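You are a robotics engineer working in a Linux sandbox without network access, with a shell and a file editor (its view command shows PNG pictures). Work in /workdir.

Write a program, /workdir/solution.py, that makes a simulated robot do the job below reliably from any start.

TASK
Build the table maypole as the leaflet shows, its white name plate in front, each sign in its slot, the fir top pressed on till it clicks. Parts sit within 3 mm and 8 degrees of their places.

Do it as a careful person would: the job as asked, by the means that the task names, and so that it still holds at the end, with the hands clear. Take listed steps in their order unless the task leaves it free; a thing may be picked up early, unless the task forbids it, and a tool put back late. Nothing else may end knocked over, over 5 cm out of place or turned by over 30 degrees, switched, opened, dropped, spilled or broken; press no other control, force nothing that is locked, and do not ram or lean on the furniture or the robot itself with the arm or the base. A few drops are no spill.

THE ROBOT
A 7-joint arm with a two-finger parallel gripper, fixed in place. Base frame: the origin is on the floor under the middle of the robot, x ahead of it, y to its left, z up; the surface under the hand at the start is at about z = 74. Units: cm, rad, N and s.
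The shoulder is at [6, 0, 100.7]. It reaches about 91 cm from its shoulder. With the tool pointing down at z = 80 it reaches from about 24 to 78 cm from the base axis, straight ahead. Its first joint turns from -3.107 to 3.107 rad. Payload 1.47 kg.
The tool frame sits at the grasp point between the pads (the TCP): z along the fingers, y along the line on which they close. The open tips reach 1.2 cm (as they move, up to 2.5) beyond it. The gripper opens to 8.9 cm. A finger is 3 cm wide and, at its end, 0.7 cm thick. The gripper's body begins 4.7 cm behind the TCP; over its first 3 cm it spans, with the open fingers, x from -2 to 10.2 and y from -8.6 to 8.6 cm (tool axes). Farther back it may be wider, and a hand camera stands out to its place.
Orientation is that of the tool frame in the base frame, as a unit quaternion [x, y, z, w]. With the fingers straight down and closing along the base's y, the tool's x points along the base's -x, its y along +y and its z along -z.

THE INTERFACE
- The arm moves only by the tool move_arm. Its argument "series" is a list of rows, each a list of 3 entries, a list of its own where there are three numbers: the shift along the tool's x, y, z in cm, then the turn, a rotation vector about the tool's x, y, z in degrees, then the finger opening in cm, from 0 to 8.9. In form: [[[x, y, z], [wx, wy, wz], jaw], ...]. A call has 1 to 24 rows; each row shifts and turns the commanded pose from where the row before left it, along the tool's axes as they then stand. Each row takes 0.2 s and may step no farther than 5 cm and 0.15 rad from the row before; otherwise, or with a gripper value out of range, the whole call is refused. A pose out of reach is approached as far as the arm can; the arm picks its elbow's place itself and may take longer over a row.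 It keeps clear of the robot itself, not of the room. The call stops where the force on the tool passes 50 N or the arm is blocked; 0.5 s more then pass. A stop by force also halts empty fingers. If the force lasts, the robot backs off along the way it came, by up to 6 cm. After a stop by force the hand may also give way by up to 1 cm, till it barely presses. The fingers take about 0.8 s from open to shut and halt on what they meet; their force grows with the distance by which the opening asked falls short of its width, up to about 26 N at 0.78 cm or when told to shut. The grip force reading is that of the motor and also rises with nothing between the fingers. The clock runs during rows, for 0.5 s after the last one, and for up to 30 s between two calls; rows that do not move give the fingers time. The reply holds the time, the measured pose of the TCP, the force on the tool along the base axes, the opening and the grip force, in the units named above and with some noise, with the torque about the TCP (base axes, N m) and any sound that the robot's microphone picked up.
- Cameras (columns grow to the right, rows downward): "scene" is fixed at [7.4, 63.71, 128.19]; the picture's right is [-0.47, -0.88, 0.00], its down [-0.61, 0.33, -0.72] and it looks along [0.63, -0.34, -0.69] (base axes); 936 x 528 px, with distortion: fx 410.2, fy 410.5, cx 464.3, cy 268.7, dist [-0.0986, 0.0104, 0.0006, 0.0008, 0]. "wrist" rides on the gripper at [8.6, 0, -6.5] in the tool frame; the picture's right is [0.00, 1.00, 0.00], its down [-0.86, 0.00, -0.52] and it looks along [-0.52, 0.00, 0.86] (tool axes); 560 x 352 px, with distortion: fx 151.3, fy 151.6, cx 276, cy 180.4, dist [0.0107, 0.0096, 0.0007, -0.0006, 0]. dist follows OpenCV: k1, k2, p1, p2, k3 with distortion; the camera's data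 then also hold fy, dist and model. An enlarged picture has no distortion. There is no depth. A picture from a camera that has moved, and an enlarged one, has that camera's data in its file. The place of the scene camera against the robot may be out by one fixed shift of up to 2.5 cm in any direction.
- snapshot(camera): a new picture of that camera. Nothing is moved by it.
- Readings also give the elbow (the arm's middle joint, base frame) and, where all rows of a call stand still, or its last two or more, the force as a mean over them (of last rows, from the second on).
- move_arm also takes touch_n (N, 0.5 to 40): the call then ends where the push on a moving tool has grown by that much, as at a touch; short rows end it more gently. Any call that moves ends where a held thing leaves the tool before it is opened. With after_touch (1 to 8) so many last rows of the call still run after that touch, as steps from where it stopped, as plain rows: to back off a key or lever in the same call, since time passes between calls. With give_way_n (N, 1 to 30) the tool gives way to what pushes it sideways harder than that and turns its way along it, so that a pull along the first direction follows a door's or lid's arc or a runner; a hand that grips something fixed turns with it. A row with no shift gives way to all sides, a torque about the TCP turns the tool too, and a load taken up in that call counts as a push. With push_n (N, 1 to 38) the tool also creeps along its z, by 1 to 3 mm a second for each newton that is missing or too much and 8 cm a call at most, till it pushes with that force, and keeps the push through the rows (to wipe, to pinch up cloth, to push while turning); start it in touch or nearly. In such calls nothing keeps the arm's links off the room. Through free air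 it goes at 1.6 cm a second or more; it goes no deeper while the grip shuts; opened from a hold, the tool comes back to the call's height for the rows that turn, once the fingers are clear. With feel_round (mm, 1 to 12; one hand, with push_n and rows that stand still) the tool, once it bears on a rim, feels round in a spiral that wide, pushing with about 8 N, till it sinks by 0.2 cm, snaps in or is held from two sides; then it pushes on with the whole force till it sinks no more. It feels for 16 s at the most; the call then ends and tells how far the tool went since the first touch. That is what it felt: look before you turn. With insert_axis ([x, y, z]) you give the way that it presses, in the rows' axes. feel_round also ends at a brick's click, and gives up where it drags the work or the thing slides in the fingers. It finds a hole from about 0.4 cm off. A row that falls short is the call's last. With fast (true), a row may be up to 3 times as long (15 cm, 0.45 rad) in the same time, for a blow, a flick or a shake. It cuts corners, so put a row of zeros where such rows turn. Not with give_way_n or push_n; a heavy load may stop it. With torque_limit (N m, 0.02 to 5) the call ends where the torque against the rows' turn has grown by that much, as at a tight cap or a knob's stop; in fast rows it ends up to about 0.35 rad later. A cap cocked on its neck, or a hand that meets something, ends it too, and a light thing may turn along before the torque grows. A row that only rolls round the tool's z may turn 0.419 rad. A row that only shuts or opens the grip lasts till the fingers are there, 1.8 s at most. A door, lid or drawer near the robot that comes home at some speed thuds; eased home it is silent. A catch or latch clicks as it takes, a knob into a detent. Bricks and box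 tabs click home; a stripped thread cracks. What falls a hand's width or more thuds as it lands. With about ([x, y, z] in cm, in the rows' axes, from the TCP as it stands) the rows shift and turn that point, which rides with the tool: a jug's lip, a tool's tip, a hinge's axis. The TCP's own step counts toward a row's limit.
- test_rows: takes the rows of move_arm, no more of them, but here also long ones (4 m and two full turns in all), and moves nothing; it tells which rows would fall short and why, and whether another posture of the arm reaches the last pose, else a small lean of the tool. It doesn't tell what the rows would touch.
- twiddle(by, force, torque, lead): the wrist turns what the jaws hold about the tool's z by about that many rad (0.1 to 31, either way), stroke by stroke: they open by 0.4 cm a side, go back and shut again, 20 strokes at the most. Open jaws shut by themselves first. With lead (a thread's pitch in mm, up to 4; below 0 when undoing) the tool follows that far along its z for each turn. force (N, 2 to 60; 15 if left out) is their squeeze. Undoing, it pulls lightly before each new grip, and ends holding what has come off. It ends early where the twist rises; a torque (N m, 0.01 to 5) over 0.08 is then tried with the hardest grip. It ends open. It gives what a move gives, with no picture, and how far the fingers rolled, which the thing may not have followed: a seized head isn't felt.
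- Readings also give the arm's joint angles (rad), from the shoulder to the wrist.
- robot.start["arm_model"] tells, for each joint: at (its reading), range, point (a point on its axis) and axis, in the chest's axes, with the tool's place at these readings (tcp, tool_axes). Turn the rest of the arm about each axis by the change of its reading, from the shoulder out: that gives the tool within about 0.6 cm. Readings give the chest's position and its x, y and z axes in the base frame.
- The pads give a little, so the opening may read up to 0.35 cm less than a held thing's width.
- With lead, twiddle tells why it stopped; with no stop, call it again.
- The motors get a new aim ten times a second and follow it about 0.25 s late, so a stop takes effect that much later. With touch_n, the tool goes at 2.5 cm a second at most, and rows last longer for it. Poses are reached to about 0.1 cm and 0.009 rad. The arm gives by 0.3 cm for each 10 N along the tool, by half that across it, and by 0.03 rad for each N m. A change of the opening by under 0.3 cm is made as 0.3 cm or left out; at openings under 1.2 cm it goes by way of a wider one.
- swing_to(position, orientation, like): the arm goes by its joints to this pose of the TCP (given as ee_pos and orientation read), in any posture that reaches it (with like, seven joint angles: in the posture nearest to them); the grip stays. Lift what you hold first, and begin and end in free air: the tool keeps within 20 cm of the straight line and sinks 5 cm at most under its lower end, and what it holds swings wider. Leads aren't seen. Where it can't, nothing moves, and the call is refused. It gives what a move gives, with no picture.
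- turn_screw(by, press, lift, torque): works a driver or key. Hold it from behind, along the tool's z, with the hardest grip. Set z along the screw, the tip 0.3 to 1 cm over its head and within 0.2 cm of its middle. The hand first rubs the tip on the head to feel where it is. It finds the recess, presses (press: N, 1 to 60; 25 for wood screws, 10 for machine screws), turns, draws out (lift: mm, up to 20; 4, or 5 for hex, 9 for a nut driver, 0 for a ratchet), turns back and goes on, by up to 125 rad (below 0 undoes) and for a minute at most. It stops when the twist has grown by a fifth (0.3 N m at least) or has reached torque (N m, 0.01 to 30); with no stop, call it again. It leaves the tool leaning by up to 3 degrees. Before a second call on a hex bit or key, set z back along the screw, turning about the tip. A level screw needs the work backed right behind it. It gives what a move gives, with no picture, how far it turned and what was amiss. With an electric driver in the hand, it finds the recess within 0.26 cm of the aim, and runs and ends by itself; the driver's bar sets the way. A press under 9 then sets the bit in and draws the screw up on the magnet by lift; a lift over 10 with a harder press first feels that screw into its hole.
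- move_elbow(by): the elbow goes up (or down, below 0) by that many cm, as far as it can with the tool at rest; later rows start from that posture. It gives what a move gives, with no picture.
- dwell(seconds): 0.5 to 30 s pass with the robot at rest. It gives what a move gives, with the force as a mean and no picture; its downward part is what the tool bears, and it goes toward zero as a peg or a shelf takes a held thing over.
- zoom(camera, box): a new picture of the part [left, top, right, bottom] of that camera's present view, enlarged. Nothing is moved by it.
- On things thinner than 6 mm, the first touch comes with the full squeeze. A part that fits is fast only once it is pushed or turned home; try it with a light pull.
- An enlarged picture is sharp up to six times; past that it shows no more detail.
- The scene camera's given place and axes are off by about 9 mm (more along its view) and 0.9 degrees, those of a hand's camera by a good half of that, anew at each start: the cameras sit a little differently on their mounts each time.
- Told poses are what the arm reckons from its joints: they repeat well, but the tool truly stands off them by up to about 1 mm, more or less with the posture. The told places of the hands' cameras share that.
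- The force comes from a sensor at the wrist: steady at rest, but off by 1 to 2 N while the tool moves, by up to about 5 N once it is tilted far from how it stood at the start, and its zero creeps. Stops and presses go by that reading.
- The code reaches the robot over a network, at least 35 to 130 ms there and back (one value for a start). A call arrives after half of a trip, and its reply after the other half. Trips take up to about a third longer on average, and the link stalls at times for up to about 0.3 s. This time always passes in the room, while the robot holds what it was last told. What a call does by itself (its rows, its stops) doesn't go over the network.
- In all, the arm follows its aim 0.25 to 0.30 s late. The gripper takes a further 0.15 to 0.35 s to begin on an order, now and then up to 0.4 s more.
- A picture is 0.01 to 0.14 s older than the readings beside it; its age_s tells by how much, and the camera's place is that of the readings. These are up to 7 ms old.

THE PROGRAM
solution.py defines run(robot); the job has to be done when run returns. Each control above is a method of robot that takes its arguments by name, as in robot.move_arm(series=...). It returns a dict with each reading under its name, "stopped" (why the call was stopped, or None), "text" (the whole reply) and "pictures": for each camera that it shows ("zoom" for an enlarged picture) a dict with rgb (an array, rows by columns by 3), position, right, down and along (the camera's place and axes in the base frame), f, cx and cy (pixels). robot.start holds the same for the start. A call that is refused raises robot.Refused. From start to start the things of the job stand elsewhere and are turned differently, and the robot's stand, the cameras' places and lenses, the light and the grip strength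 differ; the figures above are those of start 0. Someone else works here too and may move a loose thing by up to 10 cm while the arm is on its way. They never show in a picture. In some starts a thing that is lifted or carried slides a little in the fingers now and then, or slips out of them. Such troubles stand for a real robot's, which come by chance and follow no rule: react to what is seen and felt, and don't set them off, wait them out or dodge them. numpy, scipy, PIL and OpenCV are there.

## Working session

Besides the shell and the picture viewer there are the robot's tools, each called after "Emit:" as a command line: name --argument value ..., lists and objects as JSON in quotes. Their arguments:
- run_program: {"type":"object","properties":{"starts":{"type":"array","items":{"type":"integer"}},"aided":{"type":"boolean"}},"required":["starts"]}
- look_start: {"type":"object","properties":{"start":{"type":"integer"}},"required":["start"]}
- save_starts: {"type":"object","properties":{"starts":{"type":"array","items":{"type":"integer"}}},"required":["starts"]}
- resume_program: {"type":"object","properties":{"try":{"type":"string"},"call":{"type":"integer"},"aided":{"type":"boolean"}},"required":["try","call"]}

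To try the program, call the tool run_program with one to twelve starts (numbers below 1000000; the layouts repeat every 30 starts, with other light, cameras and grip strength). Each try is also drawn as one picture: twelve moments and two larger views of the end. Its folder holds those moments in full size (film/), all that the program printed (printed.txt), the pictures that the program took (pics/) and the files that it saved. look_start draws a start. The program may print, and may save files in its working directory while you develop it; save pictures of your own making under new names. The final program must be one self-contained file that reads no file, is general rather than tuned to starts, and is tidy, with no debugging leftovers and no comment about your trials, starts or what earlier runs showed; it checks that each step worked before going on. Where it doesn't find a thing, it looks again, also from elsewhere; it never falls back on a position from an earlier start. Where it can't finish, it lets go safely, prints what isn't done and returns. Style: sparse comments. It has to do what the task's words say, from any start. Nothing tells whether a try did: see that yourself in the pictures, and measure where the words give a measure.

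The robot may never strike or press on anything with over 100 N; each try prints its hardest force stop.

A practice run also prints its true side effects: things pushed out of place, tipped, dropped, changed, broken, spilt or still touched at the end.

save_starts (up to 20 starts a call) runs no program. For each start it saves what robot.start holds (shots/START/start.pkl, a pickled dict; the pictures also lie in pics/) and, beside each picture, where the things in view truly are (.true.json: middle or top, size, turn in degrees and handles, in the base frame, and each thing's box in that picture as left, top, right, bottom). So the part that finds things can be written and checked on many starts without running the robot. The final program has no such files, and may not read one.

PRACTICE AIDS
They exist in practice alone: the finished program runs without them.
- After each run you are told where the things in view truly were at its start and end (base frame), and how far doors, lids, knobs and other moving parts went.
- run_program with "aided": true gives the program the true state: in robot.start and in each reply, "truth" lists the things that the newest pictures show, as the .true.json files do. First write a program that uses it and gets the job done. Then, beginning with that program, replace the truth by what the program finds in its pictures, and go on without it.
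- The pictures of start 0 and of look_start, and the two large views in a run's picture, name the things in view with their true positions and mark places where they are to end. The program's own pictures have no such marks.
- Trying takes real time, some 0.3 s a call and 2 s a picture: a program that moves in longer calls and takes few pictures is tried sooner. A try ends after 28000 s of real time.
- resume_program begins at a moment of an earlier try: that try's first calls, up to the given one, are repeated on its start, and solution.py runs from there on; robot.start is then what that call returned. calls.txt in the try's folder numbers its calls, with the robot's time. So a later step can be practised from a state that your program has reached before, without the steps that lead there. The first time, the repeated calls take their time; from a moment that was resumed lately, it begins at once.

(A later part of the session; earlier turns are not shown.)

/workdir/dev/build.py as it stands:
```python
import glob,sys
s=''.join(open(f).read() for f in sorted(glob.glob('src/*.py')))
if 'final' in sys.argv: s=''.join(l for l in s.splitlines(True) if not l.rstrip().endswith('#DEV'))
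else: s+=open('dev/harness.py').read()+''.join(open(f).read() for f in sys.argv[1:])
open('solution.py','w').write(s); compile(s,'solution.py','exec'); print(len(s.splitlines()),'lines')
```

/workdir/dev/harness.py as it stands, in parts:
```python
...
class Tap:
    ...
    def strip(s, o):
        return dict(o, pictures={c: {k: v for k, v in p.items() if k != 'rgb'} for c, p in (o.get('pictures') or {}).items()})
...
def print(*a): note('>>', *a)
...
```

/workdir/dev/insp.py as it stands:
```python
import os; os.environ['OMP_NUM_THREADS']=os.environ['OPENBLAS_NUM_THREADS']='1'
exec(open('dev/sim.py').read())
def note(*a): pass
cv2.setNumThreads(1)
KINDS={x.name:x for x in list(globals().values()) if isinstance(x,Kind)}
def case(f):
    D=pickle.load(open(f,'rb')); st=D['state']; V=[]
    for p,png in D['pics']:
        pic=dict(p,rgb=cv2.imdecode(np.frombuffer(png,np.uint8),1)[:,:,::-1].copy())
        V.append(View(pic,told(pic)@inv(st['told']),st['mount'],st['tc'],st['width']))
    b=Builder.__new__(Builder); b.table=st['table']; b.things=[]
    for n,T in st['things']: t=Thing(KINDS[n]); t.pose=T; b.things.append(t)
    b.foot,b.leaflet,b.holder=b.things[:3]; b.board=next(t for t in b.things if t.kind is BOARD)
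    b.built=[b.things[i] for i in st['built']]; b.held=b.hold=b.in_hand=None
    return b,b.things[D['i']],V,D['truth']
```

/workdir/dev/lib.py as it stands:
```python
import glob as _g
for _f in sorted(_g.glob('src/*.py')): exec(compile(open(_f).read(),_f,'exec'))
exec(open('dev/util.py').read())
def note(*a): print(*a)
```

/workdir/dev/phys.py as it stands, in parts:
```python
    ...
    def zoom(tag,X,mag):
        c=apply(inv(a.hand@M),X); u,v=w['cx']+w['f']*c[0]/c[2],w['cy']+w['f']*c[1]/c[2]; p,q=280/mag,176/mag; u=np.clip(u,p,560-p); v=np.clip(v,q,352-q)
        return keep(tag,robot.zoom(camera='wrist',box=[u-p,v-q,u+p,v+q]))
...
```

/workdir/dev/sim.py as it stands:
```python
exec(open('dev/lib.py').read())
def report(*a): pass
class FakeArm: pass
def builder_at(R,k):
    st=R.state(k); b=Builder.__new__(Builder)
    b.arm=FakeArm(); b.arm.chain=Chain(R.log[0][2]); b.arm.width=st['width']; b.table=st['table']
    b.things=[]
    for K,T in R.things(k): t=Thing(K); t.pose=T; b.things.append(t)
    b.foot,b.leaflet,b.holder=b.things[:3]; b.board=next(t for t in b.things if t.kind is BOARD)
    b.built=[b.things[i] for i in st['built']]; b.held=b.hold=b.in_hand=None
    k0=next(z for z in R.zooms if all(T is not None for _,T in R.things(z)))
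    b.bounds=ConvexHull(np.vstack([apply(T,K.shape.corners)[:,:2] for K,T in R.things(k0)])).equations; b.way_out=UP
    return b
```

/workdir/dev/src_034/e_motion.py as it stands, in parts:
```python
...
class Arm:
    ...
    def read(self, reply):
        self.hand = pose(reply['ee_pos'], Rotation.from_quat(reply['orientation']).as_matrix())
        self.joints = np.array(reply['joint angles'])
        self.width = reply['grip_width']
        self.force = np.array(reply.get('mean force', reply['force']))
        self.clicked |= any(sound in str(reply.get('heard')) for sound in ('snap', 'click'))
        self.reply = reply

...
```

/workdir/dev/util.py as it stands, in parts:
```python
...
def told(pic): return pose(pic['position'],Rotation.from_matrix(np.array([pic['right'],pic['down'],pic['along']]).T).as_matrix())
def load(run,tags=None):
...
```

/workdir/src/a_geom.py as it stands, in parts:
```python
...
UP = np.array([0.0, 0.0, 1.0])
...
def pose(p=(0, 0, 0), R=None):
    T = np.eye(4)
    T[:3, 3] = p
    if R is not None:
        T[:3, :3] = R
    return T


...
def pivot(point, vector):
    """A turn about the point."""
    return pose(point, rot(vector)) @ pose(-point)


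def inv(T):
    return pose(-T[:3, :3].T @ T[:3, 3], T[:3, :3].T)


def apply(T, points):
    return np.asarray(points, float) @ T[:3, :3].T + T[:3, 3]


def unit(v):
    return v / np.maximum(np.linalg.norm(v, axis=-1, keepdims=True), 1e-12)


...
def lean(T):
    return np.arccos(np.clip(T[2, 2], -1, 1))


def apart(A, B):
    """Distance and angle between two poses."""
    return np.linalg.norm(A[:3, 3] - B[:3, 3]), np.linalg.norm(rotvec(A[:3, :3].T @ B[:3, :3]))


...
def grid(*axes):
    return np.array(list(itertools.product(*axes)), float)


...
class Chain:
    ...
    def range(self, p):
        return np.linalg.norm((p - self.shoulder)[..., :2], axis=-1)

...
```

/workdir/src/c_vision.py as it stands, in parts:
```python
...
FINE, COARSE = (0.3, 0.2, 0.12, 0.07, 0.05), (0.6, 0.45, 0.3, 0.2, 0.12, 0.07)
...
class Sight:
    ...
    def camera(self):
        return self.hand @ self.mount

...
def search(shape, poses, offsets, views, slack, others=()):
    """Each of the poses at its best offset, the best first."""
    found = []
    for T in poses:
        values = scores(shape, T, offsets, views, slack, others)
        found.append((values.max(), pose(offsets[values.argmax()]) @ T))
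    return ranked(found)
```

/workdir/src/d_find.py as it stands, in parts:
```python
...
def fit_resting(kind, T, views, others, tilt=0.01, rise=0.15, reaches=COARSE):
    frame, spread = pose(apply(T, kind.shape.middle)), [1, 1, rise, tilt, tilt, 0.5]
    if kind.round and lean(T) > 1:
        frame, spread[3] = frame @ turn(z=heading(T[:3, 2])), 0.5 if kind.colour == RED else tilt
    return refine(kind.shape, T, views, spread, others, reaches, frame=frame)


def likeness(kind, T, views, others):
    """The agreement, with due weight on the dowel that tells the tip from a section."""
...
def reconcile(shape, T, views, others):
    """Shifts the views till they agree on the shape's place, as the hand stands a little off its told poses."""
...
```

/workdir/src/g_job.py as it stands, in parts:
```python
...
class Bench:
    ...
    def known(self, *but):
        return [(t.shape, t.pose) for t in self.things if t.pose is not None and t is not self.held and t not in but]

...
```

```bash
cd /workdir && ls runs/033_start41 | head -20; cat dev/harness.py; cat dev/x_slip.py; cat dev/show.sh; cat dev/ev.sh
```

```text
calls.txt
film
film.png
log.pkl
notes.txt
pics
printed.txt
solution.py


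# ---- dev harness
import pickle, time, traceback, builtins
np.set_printoptions(precision=2, suppress=True, linewidth=200)
NOTES = []
class Tap:
    builder = None
    def __init__(s, robot):
        s.r = robot; s.Refused = robot.Refused; s.start = robot.start; s.log = [('start', {}, s.strip(robot.start), None)]; s.truth = []; s.t = 0; s.places = {}
    def strip(s, o):
        return dict(o, pictures={c: {k: v for k, v in p.items() if k != 'rgb'} for c, p in (o.get('pictures') or {}).items()})
    def state(s):
        b = s.builder
        return b and dict(things=[(t.kind.name, t.pose) for t in b.things], held=b.held and b.things.index(b.held), in_hand=b.in_hand, hold=b.hold and tuple(b.hold), mount=b.eyes.mount, told=b.eyes.told, tc=b.eyes.table_colour, table=b.table, width=b.arm.width, built=[b.things.index(t) for t in b.built])
    def __getattr__(s, name):
        def call(**kw):
            o = getattr(s.r, name)(**kw); s.log.append((name, kw, s.strip(o), s.state() if name == 'zoom' else None)); s.t = o.get('t', s.t)
            if o.get('truth') and name == 'zoom': s.truth = o['truth']
            if o.get('heard') or o.get('stopped') and 'as much as was asked' not in o['stopped']: note('!!', name, o.get('stopped'), o.get('heard'), o.get('ee_pos'), o.get('grip_width'))
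            return o
        return call
def note(*a): NOTES.append(' '.join(['[%d %.0fs]' % (len(TAP.log) - 1, TAP.t)] + [str(x) for x in a]))
def print(*a): note('>>', *a)
def delta(frame, A, B):
    D = inv(frame) @ B @ inv(A) @ frame
    return '(%.2f %.2f %.2f|%.1f %.1f %.1f)' % (*D[:3, 3], *np.degrees(rotvec(D[:3, :3])))
def report(tag, thing, score, *more):
    text = ''
    if thing.pose is not None:
        text = '%s lean %.0f yaw %.1f' % (thing.middle, np.degrees(lean(thing.pose)), np.degrees(heading(thing.pose[:3, 0])))
        L = [t for t in TAP.truth if thing.kind.name in t['name']]
        if L and tag != 'find':
            t = min(L, key=lambda t: np.linalg.norm(thing.middle - t['centre'])); text += ' err %s yaw %s tilt %s' % (thing.middle - t['centre'], t['yaw'], t['tilt'])
    note(' ', tag, thing.kind.name, '%.2f' % score, text, *more)
_run = run
def run(robot):
    global TAP
    TAP = Tap(robot); t0 = time.process_time()
    try: _run(TAP)
    except Exception: print('CRASH', traceback.format_exc())
    note('cpu', round(time.process_time() - t0))
    pickle.dump(TAP.log, open('log.pkl', 'wb')); open('notes.txt', 'w').write('\n'.join(NOTES) + '\n')
# drops the held part at a random row of the program's own travel
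_follow = Arm.follow; _travel = Arm.travel; _grasp = Builder.grasp
S = dict(rng=None, left=None, travel=False, count={})
def grasp(self, part, grip):
    _grasp(self, part, grip)
    if S['rng'] is None: S['rng'] = np.random.default_rng(int(abs(self.eyes.mount[0, 3]) * 1e5) % 9973)
    n = S['count'].get(part, 0); S['count'][part] = n + 1
    S['left'] = S['rng'].integers(3, 45) if n == 0 and part not in self.built and S['rng'].random() < CHANCE(part.kind) else None
def travel(self, T, room):
    S['travel'] = True
    try: _travel(self, T, room)
    finally: S['travel'] = False
def follow(self, poses, slack=1.5, **o):
    b = TAP.builder
    if S['travel'] and b.held and S['left'] is not None:
        for k in range(max(S['left'], 1), len(poses) + 1):
            if beyond(b.bounds, poses[k - 1][:3, 3]) < -7:
                S['left'] = None; S['travel'] = False
                _follow(self, poses[:k], slack, **o); w = self.width
                self.set_jaw(w + 2.5); self.follow([self.aim] * 5); self.set_jaw(0)
                note('INJECT drop', b.held.kind.name, np.round(apply(inv(b.foot.pose) @ self.hand @ b.in_hand, b.held.shape.middle)), [(np.round(apply(inv(b.foot.pose), t['centre']), 1), t['tilt']) for t in self.reply['truth'] if b.held.kind.name in t['name']])
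                return False
        S['left'] -= len(poses)
    return _follow(self, poses, slack, **o)
Arm.follow = follow; Arm.travel = travel; Builder.grasp = grasp
_persist = Builder.persist
def persist(self, task, part, *a):
    if getattr(part, 'given_up', 0): return
    try: _persist(self, task, part, *a)
    except Trouble as t:
        if part.kind not in SIGNS: raise
        print('Stopped with sign', t); part.given_up = 1; self.recover(None)
Builder.persist = persist
CHANCE = lambda kind: 0.55
#!/bin/bash
# show.sh RUN from to [grep -v pattern]
awk -v a=$2 -v b=$3 '{n=substr($1,2)+0; if(n>=a&&n<=b)print}' runs/$1/notes.txt | grep -Ev "${4:-XXXX}" | sed -E 's/ +/ /g; s/ [0-9]+s\]/]/; s/\[ /[/g; s/ \]/]/g; s/([^0-9])0\.([0-9])/\1.\2/g' | cut -c1-190
#!/bin/bash
# ev.sh RUNNO : the events of each start
for d in runs/$1_start*; do echo == $d; grep -E "INJECT|>>|SHOVE|DRAG|RELAY|ASIDE|TO HOLDER|left the tool${2:+|$2}" $d/notes.txt | grep -v -E "again: (dropped|the arm was stopped)" | sed -E 's/ +/ /g; s/ [0-9]+s\]/]/; s/\[ /[/g; s/ \]/]/g; s/([^0-9])0\.([0-9])/\1.\2/g; s/(\.[0-9][0-9])[0-9]+/\1/g; s/INJECT drop from \[[^]]*\]/DROP/; s/>> Trying again:/>>/; s/array//g; s/move_arm stopped.*measured one/SLIP/' | cut -c1-130 | awk '{k=$0; sub(/^\[[^]]*\] /,"",k); if (k==p) {n++} else {if (n) print "   (x" n+1 ")"; n=0; print}; p=k}'; done
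```

```bash
cd /workdir && python3 - <<'E'
import re,glob,numpy as np
L=[]
for f in sorted(glob.glob('runs/03[0-4]_*/notes.txt')):
    step=''
    for l in open(f):
        if 'STEP' in l: step=l.split('STEP')[1].strip()
        m=re.search(r'off seat \[(.*?)\] ([\d.]+)',l)
        if m and 'sign' in step:
            v=[float(x) for x in m.group(1).split()]
            L.append((step.startswith('MEND'),np.hypot(v[0],v[1]),v[2],float(m.group(2)),f[5:16],l.split()[0],step))
for mend in (0,1):
    A=np.array([x[1:4] for x in L if x[0]==mend]); print(mend,len(A),np.percentile(A,[50,90,99,100],axis=0).round(2).tolist())
for x in sorted(L,key=lambda x:-x[3])[:14]: print(x)
E
```

```text
0 180 [[0.08, 0.01, 0.0], [0.15, 0.08, 0.0], [1.26, 0.14, 26.09], [2.49, 0.17, 126.7]]
1 449 [[0.08, 0.03, 0.0], [0.16, 0.08, 0.0], [0.32, 0.13, 0.0], [0.49, 0.15, 0.0]]
(False, np.float64(2.330021459128649), -10.77, 126.7, '031_start42', '[525', 'black flower sign')
(False, np.float64(2.48766959220874), -14.42, 90.0, '031_start42', '[551', 'black flower sign')
(False, np.float64(0.7049113419430844), -0.58, 9.1, '034_start32', '[1200', 'black flower sign')
(False, np.float64(0.30016662039607267), -0.03, 7.6, '034_start32', '[862', 'black flower sign')
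(False, np.float64(0.9270382947861431), -0.58, 7.0, '034_start32', '[1193', 'black flower sign')
(False, np.float64(0.6258594091327541), -0.54, 7.0, '034_start32', '[1207', 'black flower sign')
(False, np.float64(0.1063014581273465), -0.02, 0.0, '030_start31', '[178', 'yellow skep sign')
(False, np.float64(0.1004987562112089), -0.08, 0.0, '030_start31', '[380', 'white heart sign')
(False, np.float64(0.10295630140987), 0.08, 0.0, '030_start31', '[428', 'blue stein sign')
(False, np.float64(0.2), 0.12, 0.0, '030_start31', '[478', 'green fir sign')
(True, np.float64(0.03605551275463989), -0.02, 0.0, '030_start31', '[524', 'MEND yellow skep sign')
(True, np.float64(0.04123105625617661), 0.02, 0.0, '030_start31', '[528', 'MEND white heart sign')
(True, np.float64(0.08944271909999159), 0.04, 0.0, '030_start31', '[532', 'MEND blue stein sign')
(True, np.float64(0.12083045973594572), 0.0, 0.0, '030_start31', '[538', 'MEND green fir sign')
```

```bash
cd /workdir && dev/show.sh 034_start32 840 880; echo ...; dev/show.sh 034_start32 1165 1250
```

```text
[840] mate (.10 .02 -.01|-.0 .0 -.7) .57 [0. 7. 0.] [-0. -7. 0.]
[843] in hand black flower sign .42 [44.28 39. 95.22] lean 0 yaw 134.3 err [.48 -.5 -.68] yaw 65.0 tilt 90 [.42 .38] (.00 -.00 -.00|-.0 -.0 .0)
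[853] peck [.02 .05 -.66] -.32 [.4 2.7 .1]
[854] tab .08 .19
[855] down [.04 .04 -.04] [.3 2.7 -.1]
[862] inspect black flower sign .53 [44.33 39.06 91.08] lean 8 yaw 133.5 err [.53 -.44 -.42] yaw -79.0 tilt 90 .40 free (.00 .00 -.00|.0 .0 .0)
[862] off seat [.3 -.01 -.03] 7.6 skew 1.3
[862] grip 1.16 .6 3.0 tilt 0 yaw -.0 [0. 0. 6.]
[865] take black flower sign .59 [44.33 39.06 91.08] lean 8 yaw 133.5 err [.53 -.44 -.42] yaw -79.0 tilt 90 (-.11 .03 -.00|.0 -.0 .4)
[872] take black flower sign .49 [44.22 39.1 91.08] lean 8 yaw 133.9 err [.42 -.4 -.42] yaw -79.0 tilt 90 (-.02 -.01 -.00|.0 -.0 .7)
...
[1166] in hand black flower sign .64 [48.61 17.69 81.66] lean 101 yaw -101.0 err [.41 -.31 .66] yaw -50.0 tilt 14 [.64 .6] (.01 -.00 .04|-.0 .0 -.0)
[1172] mate (.09 -.05 -.02|-.1 .1 -.2) .65 [0. 7. -0.] [-0. -7. 0.]
[1174] in hand black flower sign .49 [44.21 39.08 95.14] lean 0 yaw 134.3 err [.51 -.52 -.66] yaw 136.0 tilt 102 [.49 .45] (.00 -.00 -.00|-.1 .0 -.0)
[1184] peck [.08 -.02 -.65] -.3 [-.2 2.8 -.8]
[1185] tab .0 .0
[1186] down [.06 .01 -.08] [0. 2.8 -.4]
[1193] inspect black flower sign .54 [43.59 39.7 90.54] lean 7 yaw 130.2 err [.49 -.6 -.86] yaw -46.0 tilt 69 .40 free (.00 .00 -.00|.0 .0 .0)
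[1193] off seat [-.85 -.37 -.58] 7.0 skew 4.6
[1193] grip 1.59 .6 3.0 tilt 0 yaw .0 [0. 0. 6.02]
[1196] take black flower sign .40 [43.59 39.7 90.54] lean 7 yaw 130.2 err [.49 -.6 -.86] yaw -46.0 tilt 69 (-.08 .05 -.00|.0 -.0 -.1)
[1196] >> Trying again: the black flower sign is no longer where it was
[1200] inspect black flower sign .53 [43.63 39.65 90.53] lean 9 yaw 131.0 err [.53 -.65 -.87] yaw -46.0 tilt 69 .40 free (.00 .00 -.00|.0 .0 .0)
[1200] off seat [-.6 -.37 -.58] 9.1 skew 3.8
[1200] grip 1.65 .6 3.0 tilt 0 yaw .0 [0. 0. 6.06]
[1203] take black flower sign .37 [43.63 39.65 90.53] lean 9 yaw 131.0 err [.53 -.65 -.87] yaw -46.0 tilt 69 (-.00 -.08 .00|.0 -.0 -.8)
[1203] >> Trying again: the black flower sign is no longer where it was
[1207] inspect black flower sign .51 [43.73 39.73 90.58] lean 7 yaw 132.6 err [.63 -.57 -.82] yaw -46.0 tilt 69 .39 free (.00 .00 -.00|.0 .0 .0)
[1207] off seat [-.61 -.14 -.54] 7.0 skew 2.2
[1207] grip 1.44 .6 3.0 tilt 0 yaw .0 [0. 0. 6.]
[1210] take black flower sign .24 [43.73 39.73 90.58] lean 7 yaw 132.6 err [.63 -.57 -.82] yaw -46.0 tilt 69 (.16 .07 .00|.0 .0 .7)
[1210] >> Trying again: the black flower sign is no longer where it was
[1214] inspect black flower sign .51 [43.57 39.76 91.] lean 0 yaw 133.9 err [.47 -.54 -.4] yaw -46.0 tilt 69 .43 free (.00 -.07 .03|-5.0 -2.9 .3)
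[1214] off seat [-.98 -.04 -.14] .0 skew .9
[1214] grip 1.04 .6 3.0 tilt 0 yaw .0 [0. 0. 6.]
[1217] take black flower sign .48 [43.57 39.76 91.] lean 0 yaw 133.9 err [.47 -.54 -.4] yaw -46.0 tilt 69 (-.08 .09 .00|.0 -.0 -.7)
[1224] take black flower sign .65 [43.49 39.85 91.] lean 0 yaw 133.1 err [.39 -.45 -.4] yaw -46.0 tilt 69 (-.01 -.00 .00|.0 -.0 .3)
[1232] in hand black flower sign .54 [43.48 39.92 96.05] lean 0 yaw 133.5 err [.38 -.38 -.45] yaw -47.0 tilt 68 [.54 .5] (-.00 .02 .00|-.0 .0 -.0)
[1238] mate (-.11 .04 -.00|.0 -.0 .2) .85 [-0. 3. -0.] [-0. -4. -0.]
[1240] in hand black flower sign .49 [44.25 39.19 95.18] lean 0 yaw -45.4 err [-.35 .29 -.42] yaw 133.0 tilt 69 [.49 .45] (.00 -.02 -.02|-.0 -.0 -.3)
[1250] peck [.03 -.01 -.68] -.29 [1. 1. -.4]
```

```bash
cd /workdir && dev/show.sh 034_start32 1250 1300; python3 dev/judge.py 034; cat dev/t_insp.py; cat dev/r_insp.py; ls dev/*.pkl dev/insp* 2>/dev/null | head -20
```

```text
[1250] peck [.03 -.01 -.68] -.29 [1. 1. -.4]
[1251] tab .76 1.0
[1257] peck [.02 -.02 -.68] -.33 [.6 .6 -.7]
[1258] tab .77 1.0
[1260] in hand black flower sign .51 [44.18 39.15 92.72] lean 0 yaw -45.1 err [-.32 .35 -.38] yaw 133.0 tilt 69 [.51 .47] (.00 .00 -.02|-.0 -.0 -.3)
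[1265] peck [0. -.09 -.61] -.24 [.9 .9 -.8]
[1266] tab .76 1.0
[1277] peck [-.02 .01 -.62] -.31 [.9 .8 -.4]
[1278] tab .76 1.0
[1280] in hand black flower sign .49 [44.14 39.31 92.72] lean 0 yaw -45.4 err [-.36 .31 -.38] yaw 133.0 tilt 69 [.49 .47] (.00 .00 -.01|-.0 .0 -.2)
[1286] peck [-.03 .03 -.66] -.26 [.7 1.1 -.3]
[1287] tab .76 1.0
[1298] peck [-.01 .04 -.63] -.26 [.8 1.1 -.5]
[1299] tab .76 1.0
034_start30 | large wr 0.20 | fir sign 2.00 | section low 0.00
034_start32 | heart 0.07 | small wr 3.00 | section low 0.00
034_start34 | large wr 99.22 | small wr 21.00 | large wr 90.00
034_start36 | stein 0.14 | small wr 5.00 | section low 0.00
034_start58 | bell 0.16 | section low 2.00 | section low 0.00
034_start59 | fir top 48.19 | small wr 5.00 | small wr 43.00
# usage: t_insp.py TAG [pattern] [stride]
exec(open('dev/insp.py').read())
from multiprocessing import Pool
import time
def delta(*a): return ''
LAST={}
def report(tag,thing,score,*a): LAST['s']=score
def one(f):
    b,part,V,t=case(f); t0=time.time(); P0=part.pose
    ok=b.appraise(part,V)
    T=part.pose
    return os.path.basename(f),dict(ok=ok,score=LAST['s'],T=T,P0=P0,mid=part.middle,truth=t,kind=part.kind.name,dt=time.time()-t0,foot=b.foot.pose)
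if __name__=='__main__':
    fs=sorted(glob.glob('dev/insp/%s*'%(sys.argv[2] if len(sys.argv)>2 else '')))[::int(sys.argv[3]) if len(sys.argv)>3 else 1]
    with Pool(2) as p: R=dict(p.map(one,fs,4))
    pickle.dump(R,open('dev/res_%s.pkl'%sys.argv[1],'wb'))
exec(open('dev/lib.py').read())
np.set_printoptions(precision=2,suppress=True,linewidth=200)
def errs(r):
    T,t=r['T'],r['truth']; e=r['mid']-t['centre']; e[2]-=r['foot'][2,3]-74
    per=90 if 'pole' in r['kind'] or 'wreath' in r['kind'] else 180
    y=wrap(np.degrees(heading(T[:3,0]))-t['yaw'],per) if t['tilt']<10 and 'fir top' not in r['kind'] else 0
    return np.hypot(*e[:2]),abs(e[2]),abs(y),abs(np.degrees(lean(T))-t['tilt'])
if __name__=='__main__':
  Rs=[pickle.load(open('dev/res_%s.pkl'%a,'rb')) for a in sys.argv[1:]]
  keys=set.intersection(*[set(R) for R in Rs])
  for kind in sorted({Rs[0][k]['kind'] for k in keys}):
    for a,R in zip(sys.argv[1:],Rs):
        L=[R[k] for k in keys if R[k]['kind']==kind]; E=np.array([errs(r) for r in L if r['ok']]); S=np.array([r['score'] for r in L])
        print(kind[:15].ljust(15),a.ljust(4),len(L),'no',sum(not r['ok'] for r in L),'sc',np.percentile(S,[1,10,50]),'xy',np.percentile(E[:,0],[50,95]),'z',np.percentile(E[:,1],[50,90,98]),'yaw',np.percentile(E[:,2],[50,90,98]).round(1),'tilt',np.percentile(E[:,3],[90,98]).round(1),'%.1fs'%np.mean([r['dt'] for r in L]))
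dev/D.pkl
dev/insp.py
dev/layouts.pkl
dev/mounts.pkl
dev/mounts2.pkl
dev/mounts3.pkl
dev/res_base.pkl
dev/res_new.pkl
dev/res_old.pkl
dev/res_rec.pkl
dev/res_rec2.pkl

dev/insp:
black-flower-sign_026_start11_146.pkl
black-flower-sign_026_start11_183.pkl
black-flower-sign_026_start11_225.pkl
black-flower-sign_026_start11_263.pkl
black-flower-sign_026_start11_339.pkl
black-flower-sign_026_start11_371.pkl
black-flower-sign_026_start11_495.pkl
```

```bash
cd /workdir && dev/show.sh 034_start32 1300 1600 "peck|tab|down" | head -60; cat dev/insp.py; ls dev/insp | grep 034_start32 | grep black
```

```text
[1301] in hand black flower sign .50 [44.14 39.16 92.68] lean 0 yaw -45.2 err [-.36 .26 -.42] yaw 133.0 tilt 69 [.5 .47] (.00 .01 -.01|-.0 .0 -.2)
[1326] in hand black flower sign .47 [44.44 39.19 92.62] lean 0 yaw -45.7 err [-.36 .29 -.38] yaw 132.0 tilt 69 [.47 .46] (.00 .00 .01|.0 .0 .0)
[1348] in hand black flower sign .47 [44.16 39.41 92.71] lean 0 yaw -45.5 err [-.34 .31 -.39] yaw 132.0 tilt 69 [.47 .46] (.00 .00 -.00|-.0 .0 -.1)
[1370] in hand black flower sign .46 [43.97 39.21 92.83] lean 0 yaw -45.5 err [-.33 .31 -.27] yaw 132.0 tilt 69 [.46 .46] (-.00 .00 -.17|-.0 -.0 -.0)
[1395] in hand black flower sign .47 [44.15 38.99 92.61] lean 0 yaw -45.3 err [-.35 .29 -.29] yaw 132.0 tilt 69 [.47 .43] (.00 -.00 .01|-.0 .0 -.1)
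[1409] >> Trying again: the black flower sign does not find its seat
[1418] ASIDE [15.27 51.07 74.12] .8643618366088048
[1435] candidates black flower sign .53 [14.1 49.4 74.3]
[1440] inspect black flower sign .64 [14.19 49.23 74.25] lean 90 yaw -109.2 err [-.01 -.07 -.05] yaw 70.0 tilt 90 .64 free (.01 .01 .14|.3 .6 -.0)
[1440] grip 2.49 3.4 5.8 tilt -30 yaw 90.0 [0. 0. 6.]
[1444] take black flower sign .80 [14.19 49.23 74.25] lean 90 yaw -109.2 err [-.01 -.07 -.05] yaw 70.0 tilt 90 (.00 .01 -.00|-.0 -.0 -.3)
[1451] take black flower sign .81 [14.19 49.25 74.25] lean 90 yaw -109.6 err [-.01 -.05 -.05] yaw 70.0 tilt 90 (-.02 .01 -.00|-.0 -.0 -.0)
[1460] in hand black flower sign .82 [14.37 49.22 77.08] lean 90 yaw -109.5 err [-.03 -.08 -.12] yaw 70.0 tilt 90 [.82 .79 .77] (-.02 .01 .04|.0 -.0 -.0)
[1460] TO HOLDER [-6.8 -3.2 .5]
[1467] mate (-.13 -.13 -.02|-.0 -.0 -.1) .9 [0. 3. -0.] [0. -4. -0.]
[1469] in hand black flower sign .83 [47.85 17.85 81.17] lean 0 yaw -50.5 err [-.05 -.05 .07] yaw 130.0 tilt 0 [.83 .79 .77] (-.01 .00 .00|.0 -.0 .1)
[1482] inspect black flower sign .73 [47.87 17.76 76.95] lean 0 yaw -50.0 err [.07 -.04 -.05] yaw 130.0 tilt 0 .71 free (-.00 -.00 .14|.4 -.1 -.1)
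[1482] grip .0 3.4 5.8 tilt 0 yaw 90.0 [0. 0. 6.]
[1486] take black flower sign .68 [47.87 17.76 76.95] lean 0 yaw -50.0 err [.07 -.04 -.05] yaw 130.0 tilt 0 (-.11 -.06 .00|.0 -.0 -.2)
[1493] take black flower sign .73 [47.76 17.69 76.95] lean 0 yaw -50.2 err [-.04 -.11 -.05] yaw 130.0 tilt 0 (-.02 -.01 .00|-.0 .0 -.8)
[1502] in hand black flower sign .89 [47.72 17.65 80.91] lean 0 yaw -50.5 err [-.08 -.15 .01] yaw 130.0 tilt 0 [.89 .85 .8] (-.02 .00 -.08|-.0 -.1 -.4)
[1506] mate (.07 -.06 .00|.0 -.0 -.0) .83 [-0. 3. 0.] [-0. -3. 0.]
[1508] in hand black flower sign .86 [44.16 39.07 95.22] lean 0 yaw -45.7 err [-.04 -.13 .02] yaw 135.0 tilt 0 [.86 .82 .78] (.00 .01 -.01|-.0 .2 .0)
[1525] inspect black flower sign .79 [44.26 39.19 91.15] lean 0 yaw -45.5 err [-.04 -.11 -.05] yaw 135.0 tilt 0 .74 free (-.00 .00 .03|.5 -.4 .0)
[1525] off seat [-.03 .07 .01] .0 skew .2
[1525] STEP pole tip
[1532] inspect pole tip .79 [35.65 65.54 81.36] lean 0 yaw -44.0 err [.15 -.06 -.04] yaw -44.0 tilt 0 .79 free (-.00 .02 -.06|.0 .0 18.7)
[1532] grip .4 1.0 3.4 tilt 7 yaw 109.7 [0. 0. 9.71]
[1536] take pole tip .68 [35.65 65.54 81.36] lean 0 yaw -44.0 err [.15 -.06 -.04] yaw -44.0 tilt 0 (-.14 -.04 .00|.0 -.0 -.0)
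[1543] take pole tip .63 [35.51 65.49 81.36] lean 0 yaw -44.0 err [.01 -.11 -.04] yaw -44.0 tilt 0 (.00 -.01 .00|-.0 .0 -.0)
[1550] in hand pole tip .62 [35.53 65.55 84.31] lean 0 yaw -44.0 err [.03 -.15 -.09] yaw -44.0 tilt 0 [.62 .59 .52] (-.00 .00 -.00|-.0 -.0 -.0)
[1557] INJECT drop pole tip [-2. -0. 28.] [(array([-1.8, -.4, 22.1]), 0)]
[1557] >> Trying again: the arm was stopped on its way
[1560] in hand pole tip .41 [39.42 43.22 101.26] lean 0 yaw -45.0 err [-.08 -.08 4.26] yaw -30.0 tilt 0 SLID [.29 .41 .33] (-.19 -.01 1.60|-.0 .1 -.0)
[1564] mate (.16 -.06 -.00|-.0 .0 -.0) .11 [-0. 3. 0.] [-0. -4. -0.]
[1570] inspect pole section .77 [41.02 42.34 87.35] lean 0 yaw 133.8 err [.02 -.06 .05] yaw 135.0 tilt 0 .76 free (-.00 .01 -.00|.2 .0 .4)
[1573] in hand pole tip .48 [40.19 40.57 100.66] lean 41 yaw -40.7 err [-1.71 -2.93 3.46] yaw -42.0 tilt 13 SLID [.13 .17 .05] (-1.48 .01 .76|.0 -41.0 .0)
[1573] >> Trying again: the pole tip slid in the fingers
[1575] in hand pole tip .59 [39.61 39.42 99.08] lean 40 yaw -40.8 err [-2.29 -4.18 1.88] yaw -43.0 tilt 14 SLID [.57 .52 .46] (-1.48 -.03 1.37|.0 .4 .0)
[1576] !! move_arm stopped in row 20: the held thing left the tool; the commanded pose is now the measured one None [35.68, 38.47, 103.19] .0
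[1576] >> Trying again: the arm was stopped on its way
[1577] !! move_arm None thud [35.66, 38.47, 103.15] .0
[1586] candidates pole tip .81 [29.1 36.7 75.2]
[1592] inspect pole tip .87 [29.17 36.61 75.06] lean 90 yaw -99.8 err [-.03 -.09 -.04] yaw 81.0 tilt 90 .88 free (-.01 -.00 .11|-1.3 -.1 .0)
[1592] grip 3.61 1.0 3.4 tilt 90 yaw 179.0 [0. 0. 6.]
[1596] take pole tip .83 [29.17 36.61 75.06] lean 90 yaw -99.8 err [-.03 -.09 -.04] yaw 81.0 tilt 90 (-.02 -.09 -.00|-.0 -.0 -.0)
import os; os.environ['OMP_NUM_THREADS']=os.environ['OPENBLAS_NUM_THREADS']='1'
exec(open('dev/sim.py').read())
def note(*a): pass
cv2.setNumThreads(1)
KINDS={x.name:x for x in list(globals().values()) if isinstance(x,Kind)}
def case(f):
    D=pickle.load(open(f,'rb')); st=D['state']; V=[]
    for p,png in D['pics']:
        pic=dict(p,rgb=cv2.imdecode(np.frombuffer(png,np.uint8),1)[:,:,::-1].copy())
        V.append(View(pic,told(pic)@inv(st['told']),st['mount'],st['tc'],st['width']))
    b=Builder.__new__(Builder); b.table=st['table']; b.things=[]
    for n,T in st['things']: t=Thing(KINDS[n]); t.pose=T; b.things.append(t)
    b.foot,b.leaflet,b.holder=b.things[:3]; b.board=next(t for t in b.things if t.kind is BOARD)
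    b.built=[b.things[i] for i in st['built']]; b.held=b.hold=b.in_hand=None
    return b,b.things[D['i']],V,D['truth']
black-flower-sign_034_start32_1064.pkl
black-flower-sign_034_start32_1095.pkl
black-flower-sign_034_start32_1146.pkl
black-flower-sign_034_start32_1193.pkl
black-flower-sign_034_start32_1200.pkl
black-flower-sign_034_start32_1207.pkl
black-flower-sign_034_start32_1214.pkl
black-flower-sign_034_start32_1440.pkl
black-flower-sign_034_start32_1482.pkl
black-flower-sign_034_start32_1525.pkl
black-flower-sign_034_start32_1731.pkl
black-flower-sign_034_start32_2076.pkl
black-flower-sign_034_start32_747.pkl
black-flower-sign_034_start32_814.pkl
black-flower-sign_034_start32_862.pkl
```

```bash
cd /workdir && python3 dev/build.py && cat > dev/t1.py <<'E'
exec(open('dev/insp.py').read())
np.set_printoptions(precision=2,suppress=True,linewidth=200)
f=glob.glob('dev/insp/*034_start30_1382*')[0]
b,part,V,t=case(f); kind=part.kind; shape=kind.shape; T=part.pose; others=b.known(part)
def show(tag,P): print(tag,apply(P,shape.middle)-t['centre'],round(np.degrees(lean(P)),1),round(likeness(kind,P,V,others),2),[round(likeness(kind,P,[v],others),2) for v in V])
show('prior',T)
for r in (COARSE,FINE): show('fit',fit_resting(kind,T,V,others,0.1,0.5,r))
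axis=np.linspace(-1,1,9)
for s,P in search(shape,[pivot(apply(T, shape.middle), a * UP) @ T for a in np.linspace(-.28,.28,5)],grid(axis,axis,axis),V,0.25,others)[:4]:
    show('s %.2f'%s,P); show('   ->',fit_resting(kind,P,V,others,0.1,0.5,FINE))
P=reconcile(shape,T,V,others); show('rec',P); show('fit',fit_resting(kind,P,V,others,0.1,0.5,FINE))
for v in V: print(v.camera[:3,3]-part.middle)
E
python3 dev/t1.py
```

```text
2274 lines
prior [-0.   -0.11  0.11] 0.0 0.32 [np.float64(0.27), np.float64(0.36)]
fit [-0.15  0.15  0.17] 1.5 0.56 [np.float64(0.25), np.float64(0.83)]
fit [-0.15  0.15  0.17] 1.5 0.55 [np.float64(0.24), np.float64(0.83)]
s 0.60 [ 0.25 -0.36 -0.14] 0.0 0.45 [np.float64(0.64), np.float64(0.21)]
   -> [ 0.21 -0.38 -0.1 ] 0.9 0.63 [np.float64(0.91), np.float64(0.27)]
s 0.58 [ 0.25 -0.36 -0.14] 0.0 0.45 [np.float64(0.6), np.float64(0.26)]
   -> [ 0.26 -0.35 -0.01] 0.2 0.63 [np.float64(0.89), np.float64(0.3)]
s 0.57 [ 0.25 -0.36 -0.14] 0.0 0.35 [np.float64(0.5), np.float64(0.16)]
   -> [ 0.21 -0.38 -0.1 ] 0.9 0.63 [np.float64(0.91), np.float64(0.27)]
s 0.56 [ 0.25 -0.11 -0.14] 0.0 0.32 [np.float64(0.38), np.float64(0.25)]
   -> [ 0.29 -0.1  -0.18] 0.6 0.41 [np.float64(0.52), np.float64(0.25)]
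rec [ 0.11 -0.07 -0.  ] 0.0 0.33 [np.float64(0.38), np.float64(0.25)]
fit [0.04 0.1  0.03] 0.2 0.65 [np.float64(0.32), np.float64(0.91)]
[10.97  6.08 13.55]
[-10.17  -6.3   13.41]
```

```bash
cd /workdir && cat > dev/t2.py <<'E'
exec(open('dev/lib.py').read())
np.set_printoptions(precision=3,suppress=True,linewidth=200)
L=pickle.load(open('runs/034_start30/log.pkl','rb'))
for k in range(1376,1386):
    n,kw,o,_=L[k]; p=(o.get('pictures') or {}).get('zoom')
    print(k,n,len(kw.get('series',[])),o.get('t'),o.get('ee_pos'),o.get('orientation'),p and (p.get('age_s'),p['position']), kw.get('series',[None])[-1] and np.round(np.r_[kw['series'][-1][0],kw['series'][-1][1]],1))
print(L[1382][2]['text'][:600]); print(L[1381][2]['text'][:900])
E
python3 dev/t2.py
```

```text
1376 zoom 0 None None None (0.121, array([54.9 , 45.27, 97.67])) None
1377 move_arm 3 2172.1 [49.88, 49.1, 89.73] [0.43, 0.898, 0.042, -0.084] None [ 3.8 -0.6  0.4 -0.3 -4.1 -1.3]
1378 zoom 0 None None None (0.097, array([45.38, 54.85, 97.56])) None
1379 move_arm 8 2175.8 [43.78, 40.15, 120.35] [0.66, 0.724, 0.194, -0.051] None [-0.4 -0.9 -3.8 -2.4  1.2  4.1]
1380 move_arm 7 2177.9 [28.63, 36.93, 98.65] [0.428, 0.899, 0.041, -0.083] None [-0.2 -2.8  2.9  3.  -0.3 -4.4]
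1381 move_arm 3 2179.2 [28.63, 36.86, 89.63] [0.429, 0.899, 0.039, -0.084] None [-0.7 -0.2  2.9 -0.  -0.2  0.1]
1382 zoom 0 None None None (0.115, array([24.04, 42.67, 97.43])) None
1383 move_arm 3 2181.3 [28.61, 36.87, 98.61] [0.43, 0.898, 0.04, -0.082] None [ 0.4 -0.2 -3.  -0.  -0.2  0.1]
1384 move_arm 3 2182.6 [39.0, 32.11, 100.27] [0.429, 0.898, 0.039, -0.087] None [-3.5  1.4 -1.2  0.   0.2 -0. ]
1385 move_arm 4 2184.9 [48.04, 24.09, 92.91] [0.429, 0.897, 0.044, -0.094] None [-3.4  0.1  1.3 -0.1  0.2  0. ]
2.46 times; it has an f, cx and cy of its own
t: 2179.2
ee_pos: [28.63, 36.86, 89.63]
orientation: [0.429, 0.899, 0.039, -0.084]
force: [1.4, -0.6, -0.4]
torque: [0.11, 0.21, 0.04]
grip_width: 2.37
grip_force: 0.0
joint angles: [0.827, -0.059, 0.119, 2.34, 0.253, 0.829, -1.473]
elbow: [7.89, 3.0, 130.31]
joints allow a turn about the tool's z of: [4.538, -1.571]
chest position: [0.01, 0.02, 100.71]
chest axes: [[1.0, 0.0, 0.0], [0.0, 1.0, 0.0], [0.0, 0.0, 1.0]]
```

```bash
cd /workdir && cat > dev/t2.py <<'E'
exec(open('dev/lib.py').read())
np.set_printoptions(precision=3,suppress=True,linewidth=200)
for run in ('034_start30','033_start41','033_start50','032_start44'):
    L=pickle.load(open('runs/%s/log.pkl'%run,'rb')); D=[]
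    for k,(n,kw,o,st) in enumerate(L):
        if n=='zoom' and st and L[k-1][0]=='move_arm':
            H=told(o['pictures']['zoom'])@inv(st['told']); r=L[k-1][2]
            P=pose(r['ee_pos'],Rotation.from_quat(r['orientation']).as_matrix())
            D.append((k,*apart(H,P)))
            if run=='034_start30' and k in (1378,1382): print(k,(H-P)[:3,3],apart(H,P))
    D=np.array(D); print(run,np.percentile(D[:,1:],[50,90,99,100],axis=0).T)
E
python3 dev/t2.py; python3 - <<'E'
import pickle
L=pickle.load(open('/workdir/runs/034_start30/log.pkl','rb'))
for k in (1376,1378,1382,1386,1387,1388):
    o=L[k][2]
    print(k,L[k][0],[(t['name'][:12],t['centre'],t['yaw'],t['tilt']) for t in o.get('truth',[]) if 'stein' in t['name'] or 'foot' in t['name']])
E
```

```text
1378 [ 0.088 -0.065 -0.01 ] (np.float64(0.11028660574400725), np.float64(0.0010311914347389945))
1382 [ 0.014 -0.017 -0.023] (np.float64(0.031378044103394946), np.float64(0.0014025376680126985))
034_start30 [[0.041 0.08  0.2   0.229]
 [0.002 0.003 0.004 0.004]]
033_start41 [[0.054 0.096 0.298 0.405]
 [0.002 0.003 0.005 0.007]]
033_start50 [[0.047 0.075 0.117 0.218]
 [0.001 0.002 0.004 0.004]]
032_start44 [[0.047 0.085 0.165 0.267]
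 [0.003 0.004 0.006 0.006]]
1376 zoom [('blue stein s', [34.7, 48.8, 84.5], -46.0, 0), ('maypole foot', [41.0, 42.4, 76.1], -45.0, 0)]
1378 zoom [('blue stein s', [34.7, 48.8, 84.5], -46.0, 0), ('maypole foot', [41.0, 42.4, 76.1], -45.0, 0)]
1382 zoom [('blue stein s', [34.7, 48.8, 84.5], -46.0, 0), ('maypole foot', [41.0, 42.4, 76.1], -45.0, 0)]
1386 zoom [('blue stein s', [34.7, 48.8, 84.5], -46.0, 0), ('maypole foot', [41.0, 42.4, 76.1], -45.0, 0)]
1387 move_arm [('blue stein s', [34.7, 48.8, 84.5], -46.0, 0), ('maypole foot', [41.0, 42.4, 76.1], -45.0, 0)]
1388 zoom [('blue stein s', [34.7, 48.8, 84.5], -46.0, 0), ('maypole foot', [41.0, 42.4, 76.1], -45.0, 0)]
```

```bash
cd /workdir && cat > dev/t2.py <<'E'
exec(open('dev/lib.py').read())
np.set_printoptions(precision=3,suppress=True,linewidth=200)
for run in ('034_start30','033_start41','033_start50','032_start44'):
    L=pickle.load(open('runs/%s/log.pkl'%run,'rb')); D=[];E=[]
    for k,(n,kw,o,st) in enumerate(L):
        if n=='zoom' and st and L[k-1][0]=='zoom':
            D.append((k,*apart(told(o['pictures']['zoom']),told(L[k-1][2]['pictures']['zoom']))))
        if n=='zoom' and st and L[k-1][0]=='move_arm':
            H=told(o['pictures']['zoom'])@inv(st['told']); r=L[k-1][2]
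            P=pose(r['ee_pos'],Rotation.from_quat(r['orientation']).as_matrix()); row=L[k-1][1]['series'][-1]
            E.append((k,*apart(H,P),np.linalg.norm(row[0]),np.linalg.norm(row[1]),(H-P)[:3,3]@unit(H[:3,:3]@row[0])))
    D=np.array(D); E=np.array(E); print(run,len(D),np.percentile(D[:,1:],[50,90,99,100],axis=0).T)
    for a,b in ((0,0.3),(0.3,1.1),(1.1,2.5),(2.5,3.5),(3.5,6)):
        m=(E[:,3]>=a)&(E[:,3]<b); print('   step',a,b,m.sum(),np.percentile(E[m,1],[50,90,100]),np.percentile(E[m,2],[50,90,100]),np.percentile(E[m,5],[10,50,90]))
E
python3 dev/t2.py
```

```text
034_start30 35 [[0.02  0.051 0.092 0.097]
 [0.    0.001 0.002 0.002]]
   step 0 0.3 58 [0.035 0.053 0.067] [0.002 0.003 0.004] [-0.027  0.008  0.033]
   step 0.3 1.1 54 [0.038 0.055 0.071] [0.002 0.003 0.004] [-0.037 -0.009  0.036]
   step 1.1 2.5 83 [0.045 0.08  0.213] [0.002 0.003 0.004] [-0.025  0.004  0.052]
   step 2.5 3.5 48 [0.042 0.101 0.21 ] [0.002 0.003 0.004] [-0.022  0.     0.036]
   step 3.5 6 88 [0.049 0.114 0.229] [0.002 0.003 0.004] [-0.033  0.011  0.079]
033_start41 8 [[0.025 0.046 0.054 0.055]
 [0.001 0.001 0.001 0.001]]
   step 0 0.3 30 [0.048 0.079 0.113] [0.001 0.002 0.004] [-0.042  0.007  0.047]
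   step 0.3 1.1 22 [0.046 0.068 0.113] [0.002 0.002 0.003] [-0.053 -0.022  0.022]
   step 1.1 2.5 58 [0.058 0.1   0.405] [0.002 0.004 0.007] [-0.028  0.021  0.069]
   step 2.5 3.5 38 [0.053 0.085 0.19 ] [0.002 0.003 0.005] [-0.05  -0.004  0.038]
   step 3.5 6 49 [0.057 0.115 0.36 ] [0.002 0.004 0.005] [-0.048  0.001  0.06 ]
033_start50 11 [[0.032 0.088 0.15  0.157]
 [0.001 0.002 0.002 0.002]]
   step 0 0.3 25 [0.045 0.065 0.075] [0.001 0.002 0.002] [-0.046 -0.007  0.045]
   step 0.3 1.1 31 [0.049 0.069 0.106] [0.001 0.002 0.004] [-0.04   0.014  0.04 ]
   step 1.1 2.5 60 [0.046 0.068 0.106] [0.001 0.002 0.004] [-0.044 -0.011  0.03 ]
   step 2.5 3.5 29 [0.052 0.077 0.092] [0.001 0.003 0.003] [-0.048 -0.005  0.023]
   step 3.5 6 61 [0.049 0.097 0.218] [0.002 0.003 0.004] [-0.037 -0.005  0.061]
032_start44 8 [[0.018 0.076 0.095 0.097]
 [0.    0.001 0.002 0.002]]
   step 0 0.3 31 [0.037 0.057 0.069] [0.003 0.004 0.006] [-0.022 -0.005  0.03 ]
   step 0.3 1.1 24 [0.038 0.062 0.093] [0.003 0.003 0.004] [-0.028  0.004  0.022]
   step 1.1 2.5 65 [0.047 0.081 0.112] [0.003 0.004 0.006] [-0.043  0.     0.047]
   step 2.5 3.5 36 [0.051 0.086 0.267] [0.003 0.005 0.006] [-0.027 -0.011  0.062]
   step 3.5 6 50 [0.054 0.113 0.165] [0.003 0.005 0.006] [-0.053  0.007  0.051]
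```

```bash
cd /workdir && cat > solution.py <<'E'
import numpy as np
def run(robot):
    np.set_printoptions(precision=3, suppress=True, linewidth=200)
    robot.move_arm(series=[[[0,0,-3],[0,0,0],8.9]]*2)
    for rows in ([[[0,-4.5,0],[0,0,0],8.9]]*4, [[[0,4.5,0],[0,0,7],8.9]]*4, [[[-4.5,0,0],[0,0,-7],8.9]]*4, [[[0,0,4],[0,0,0],8.9]]*2, [[[4,0,0],[0,7,0],8.9]]*4):
        r = robot.move_arm(series=rows); P = []
        for k in range(12):
            p = robot.zoom(camera='wrist', box=[200,100,300,163])['pictures']['zoom']
            P.append(np.array(p['position']) + 20 * np.array(p['along']))
        t = robot.dwell(seconds=1)['t']
        p = robot.zoom(camera='wrist', box=[200,100,300,163])['pictures']['zoom']
        P = np.array(P) - (np.array(p['position']) + 20 * np.array(p['along']))
        print(round(t - r['t'] - 1, 2)); print(P.T)
E
```

```text
(no output)
```

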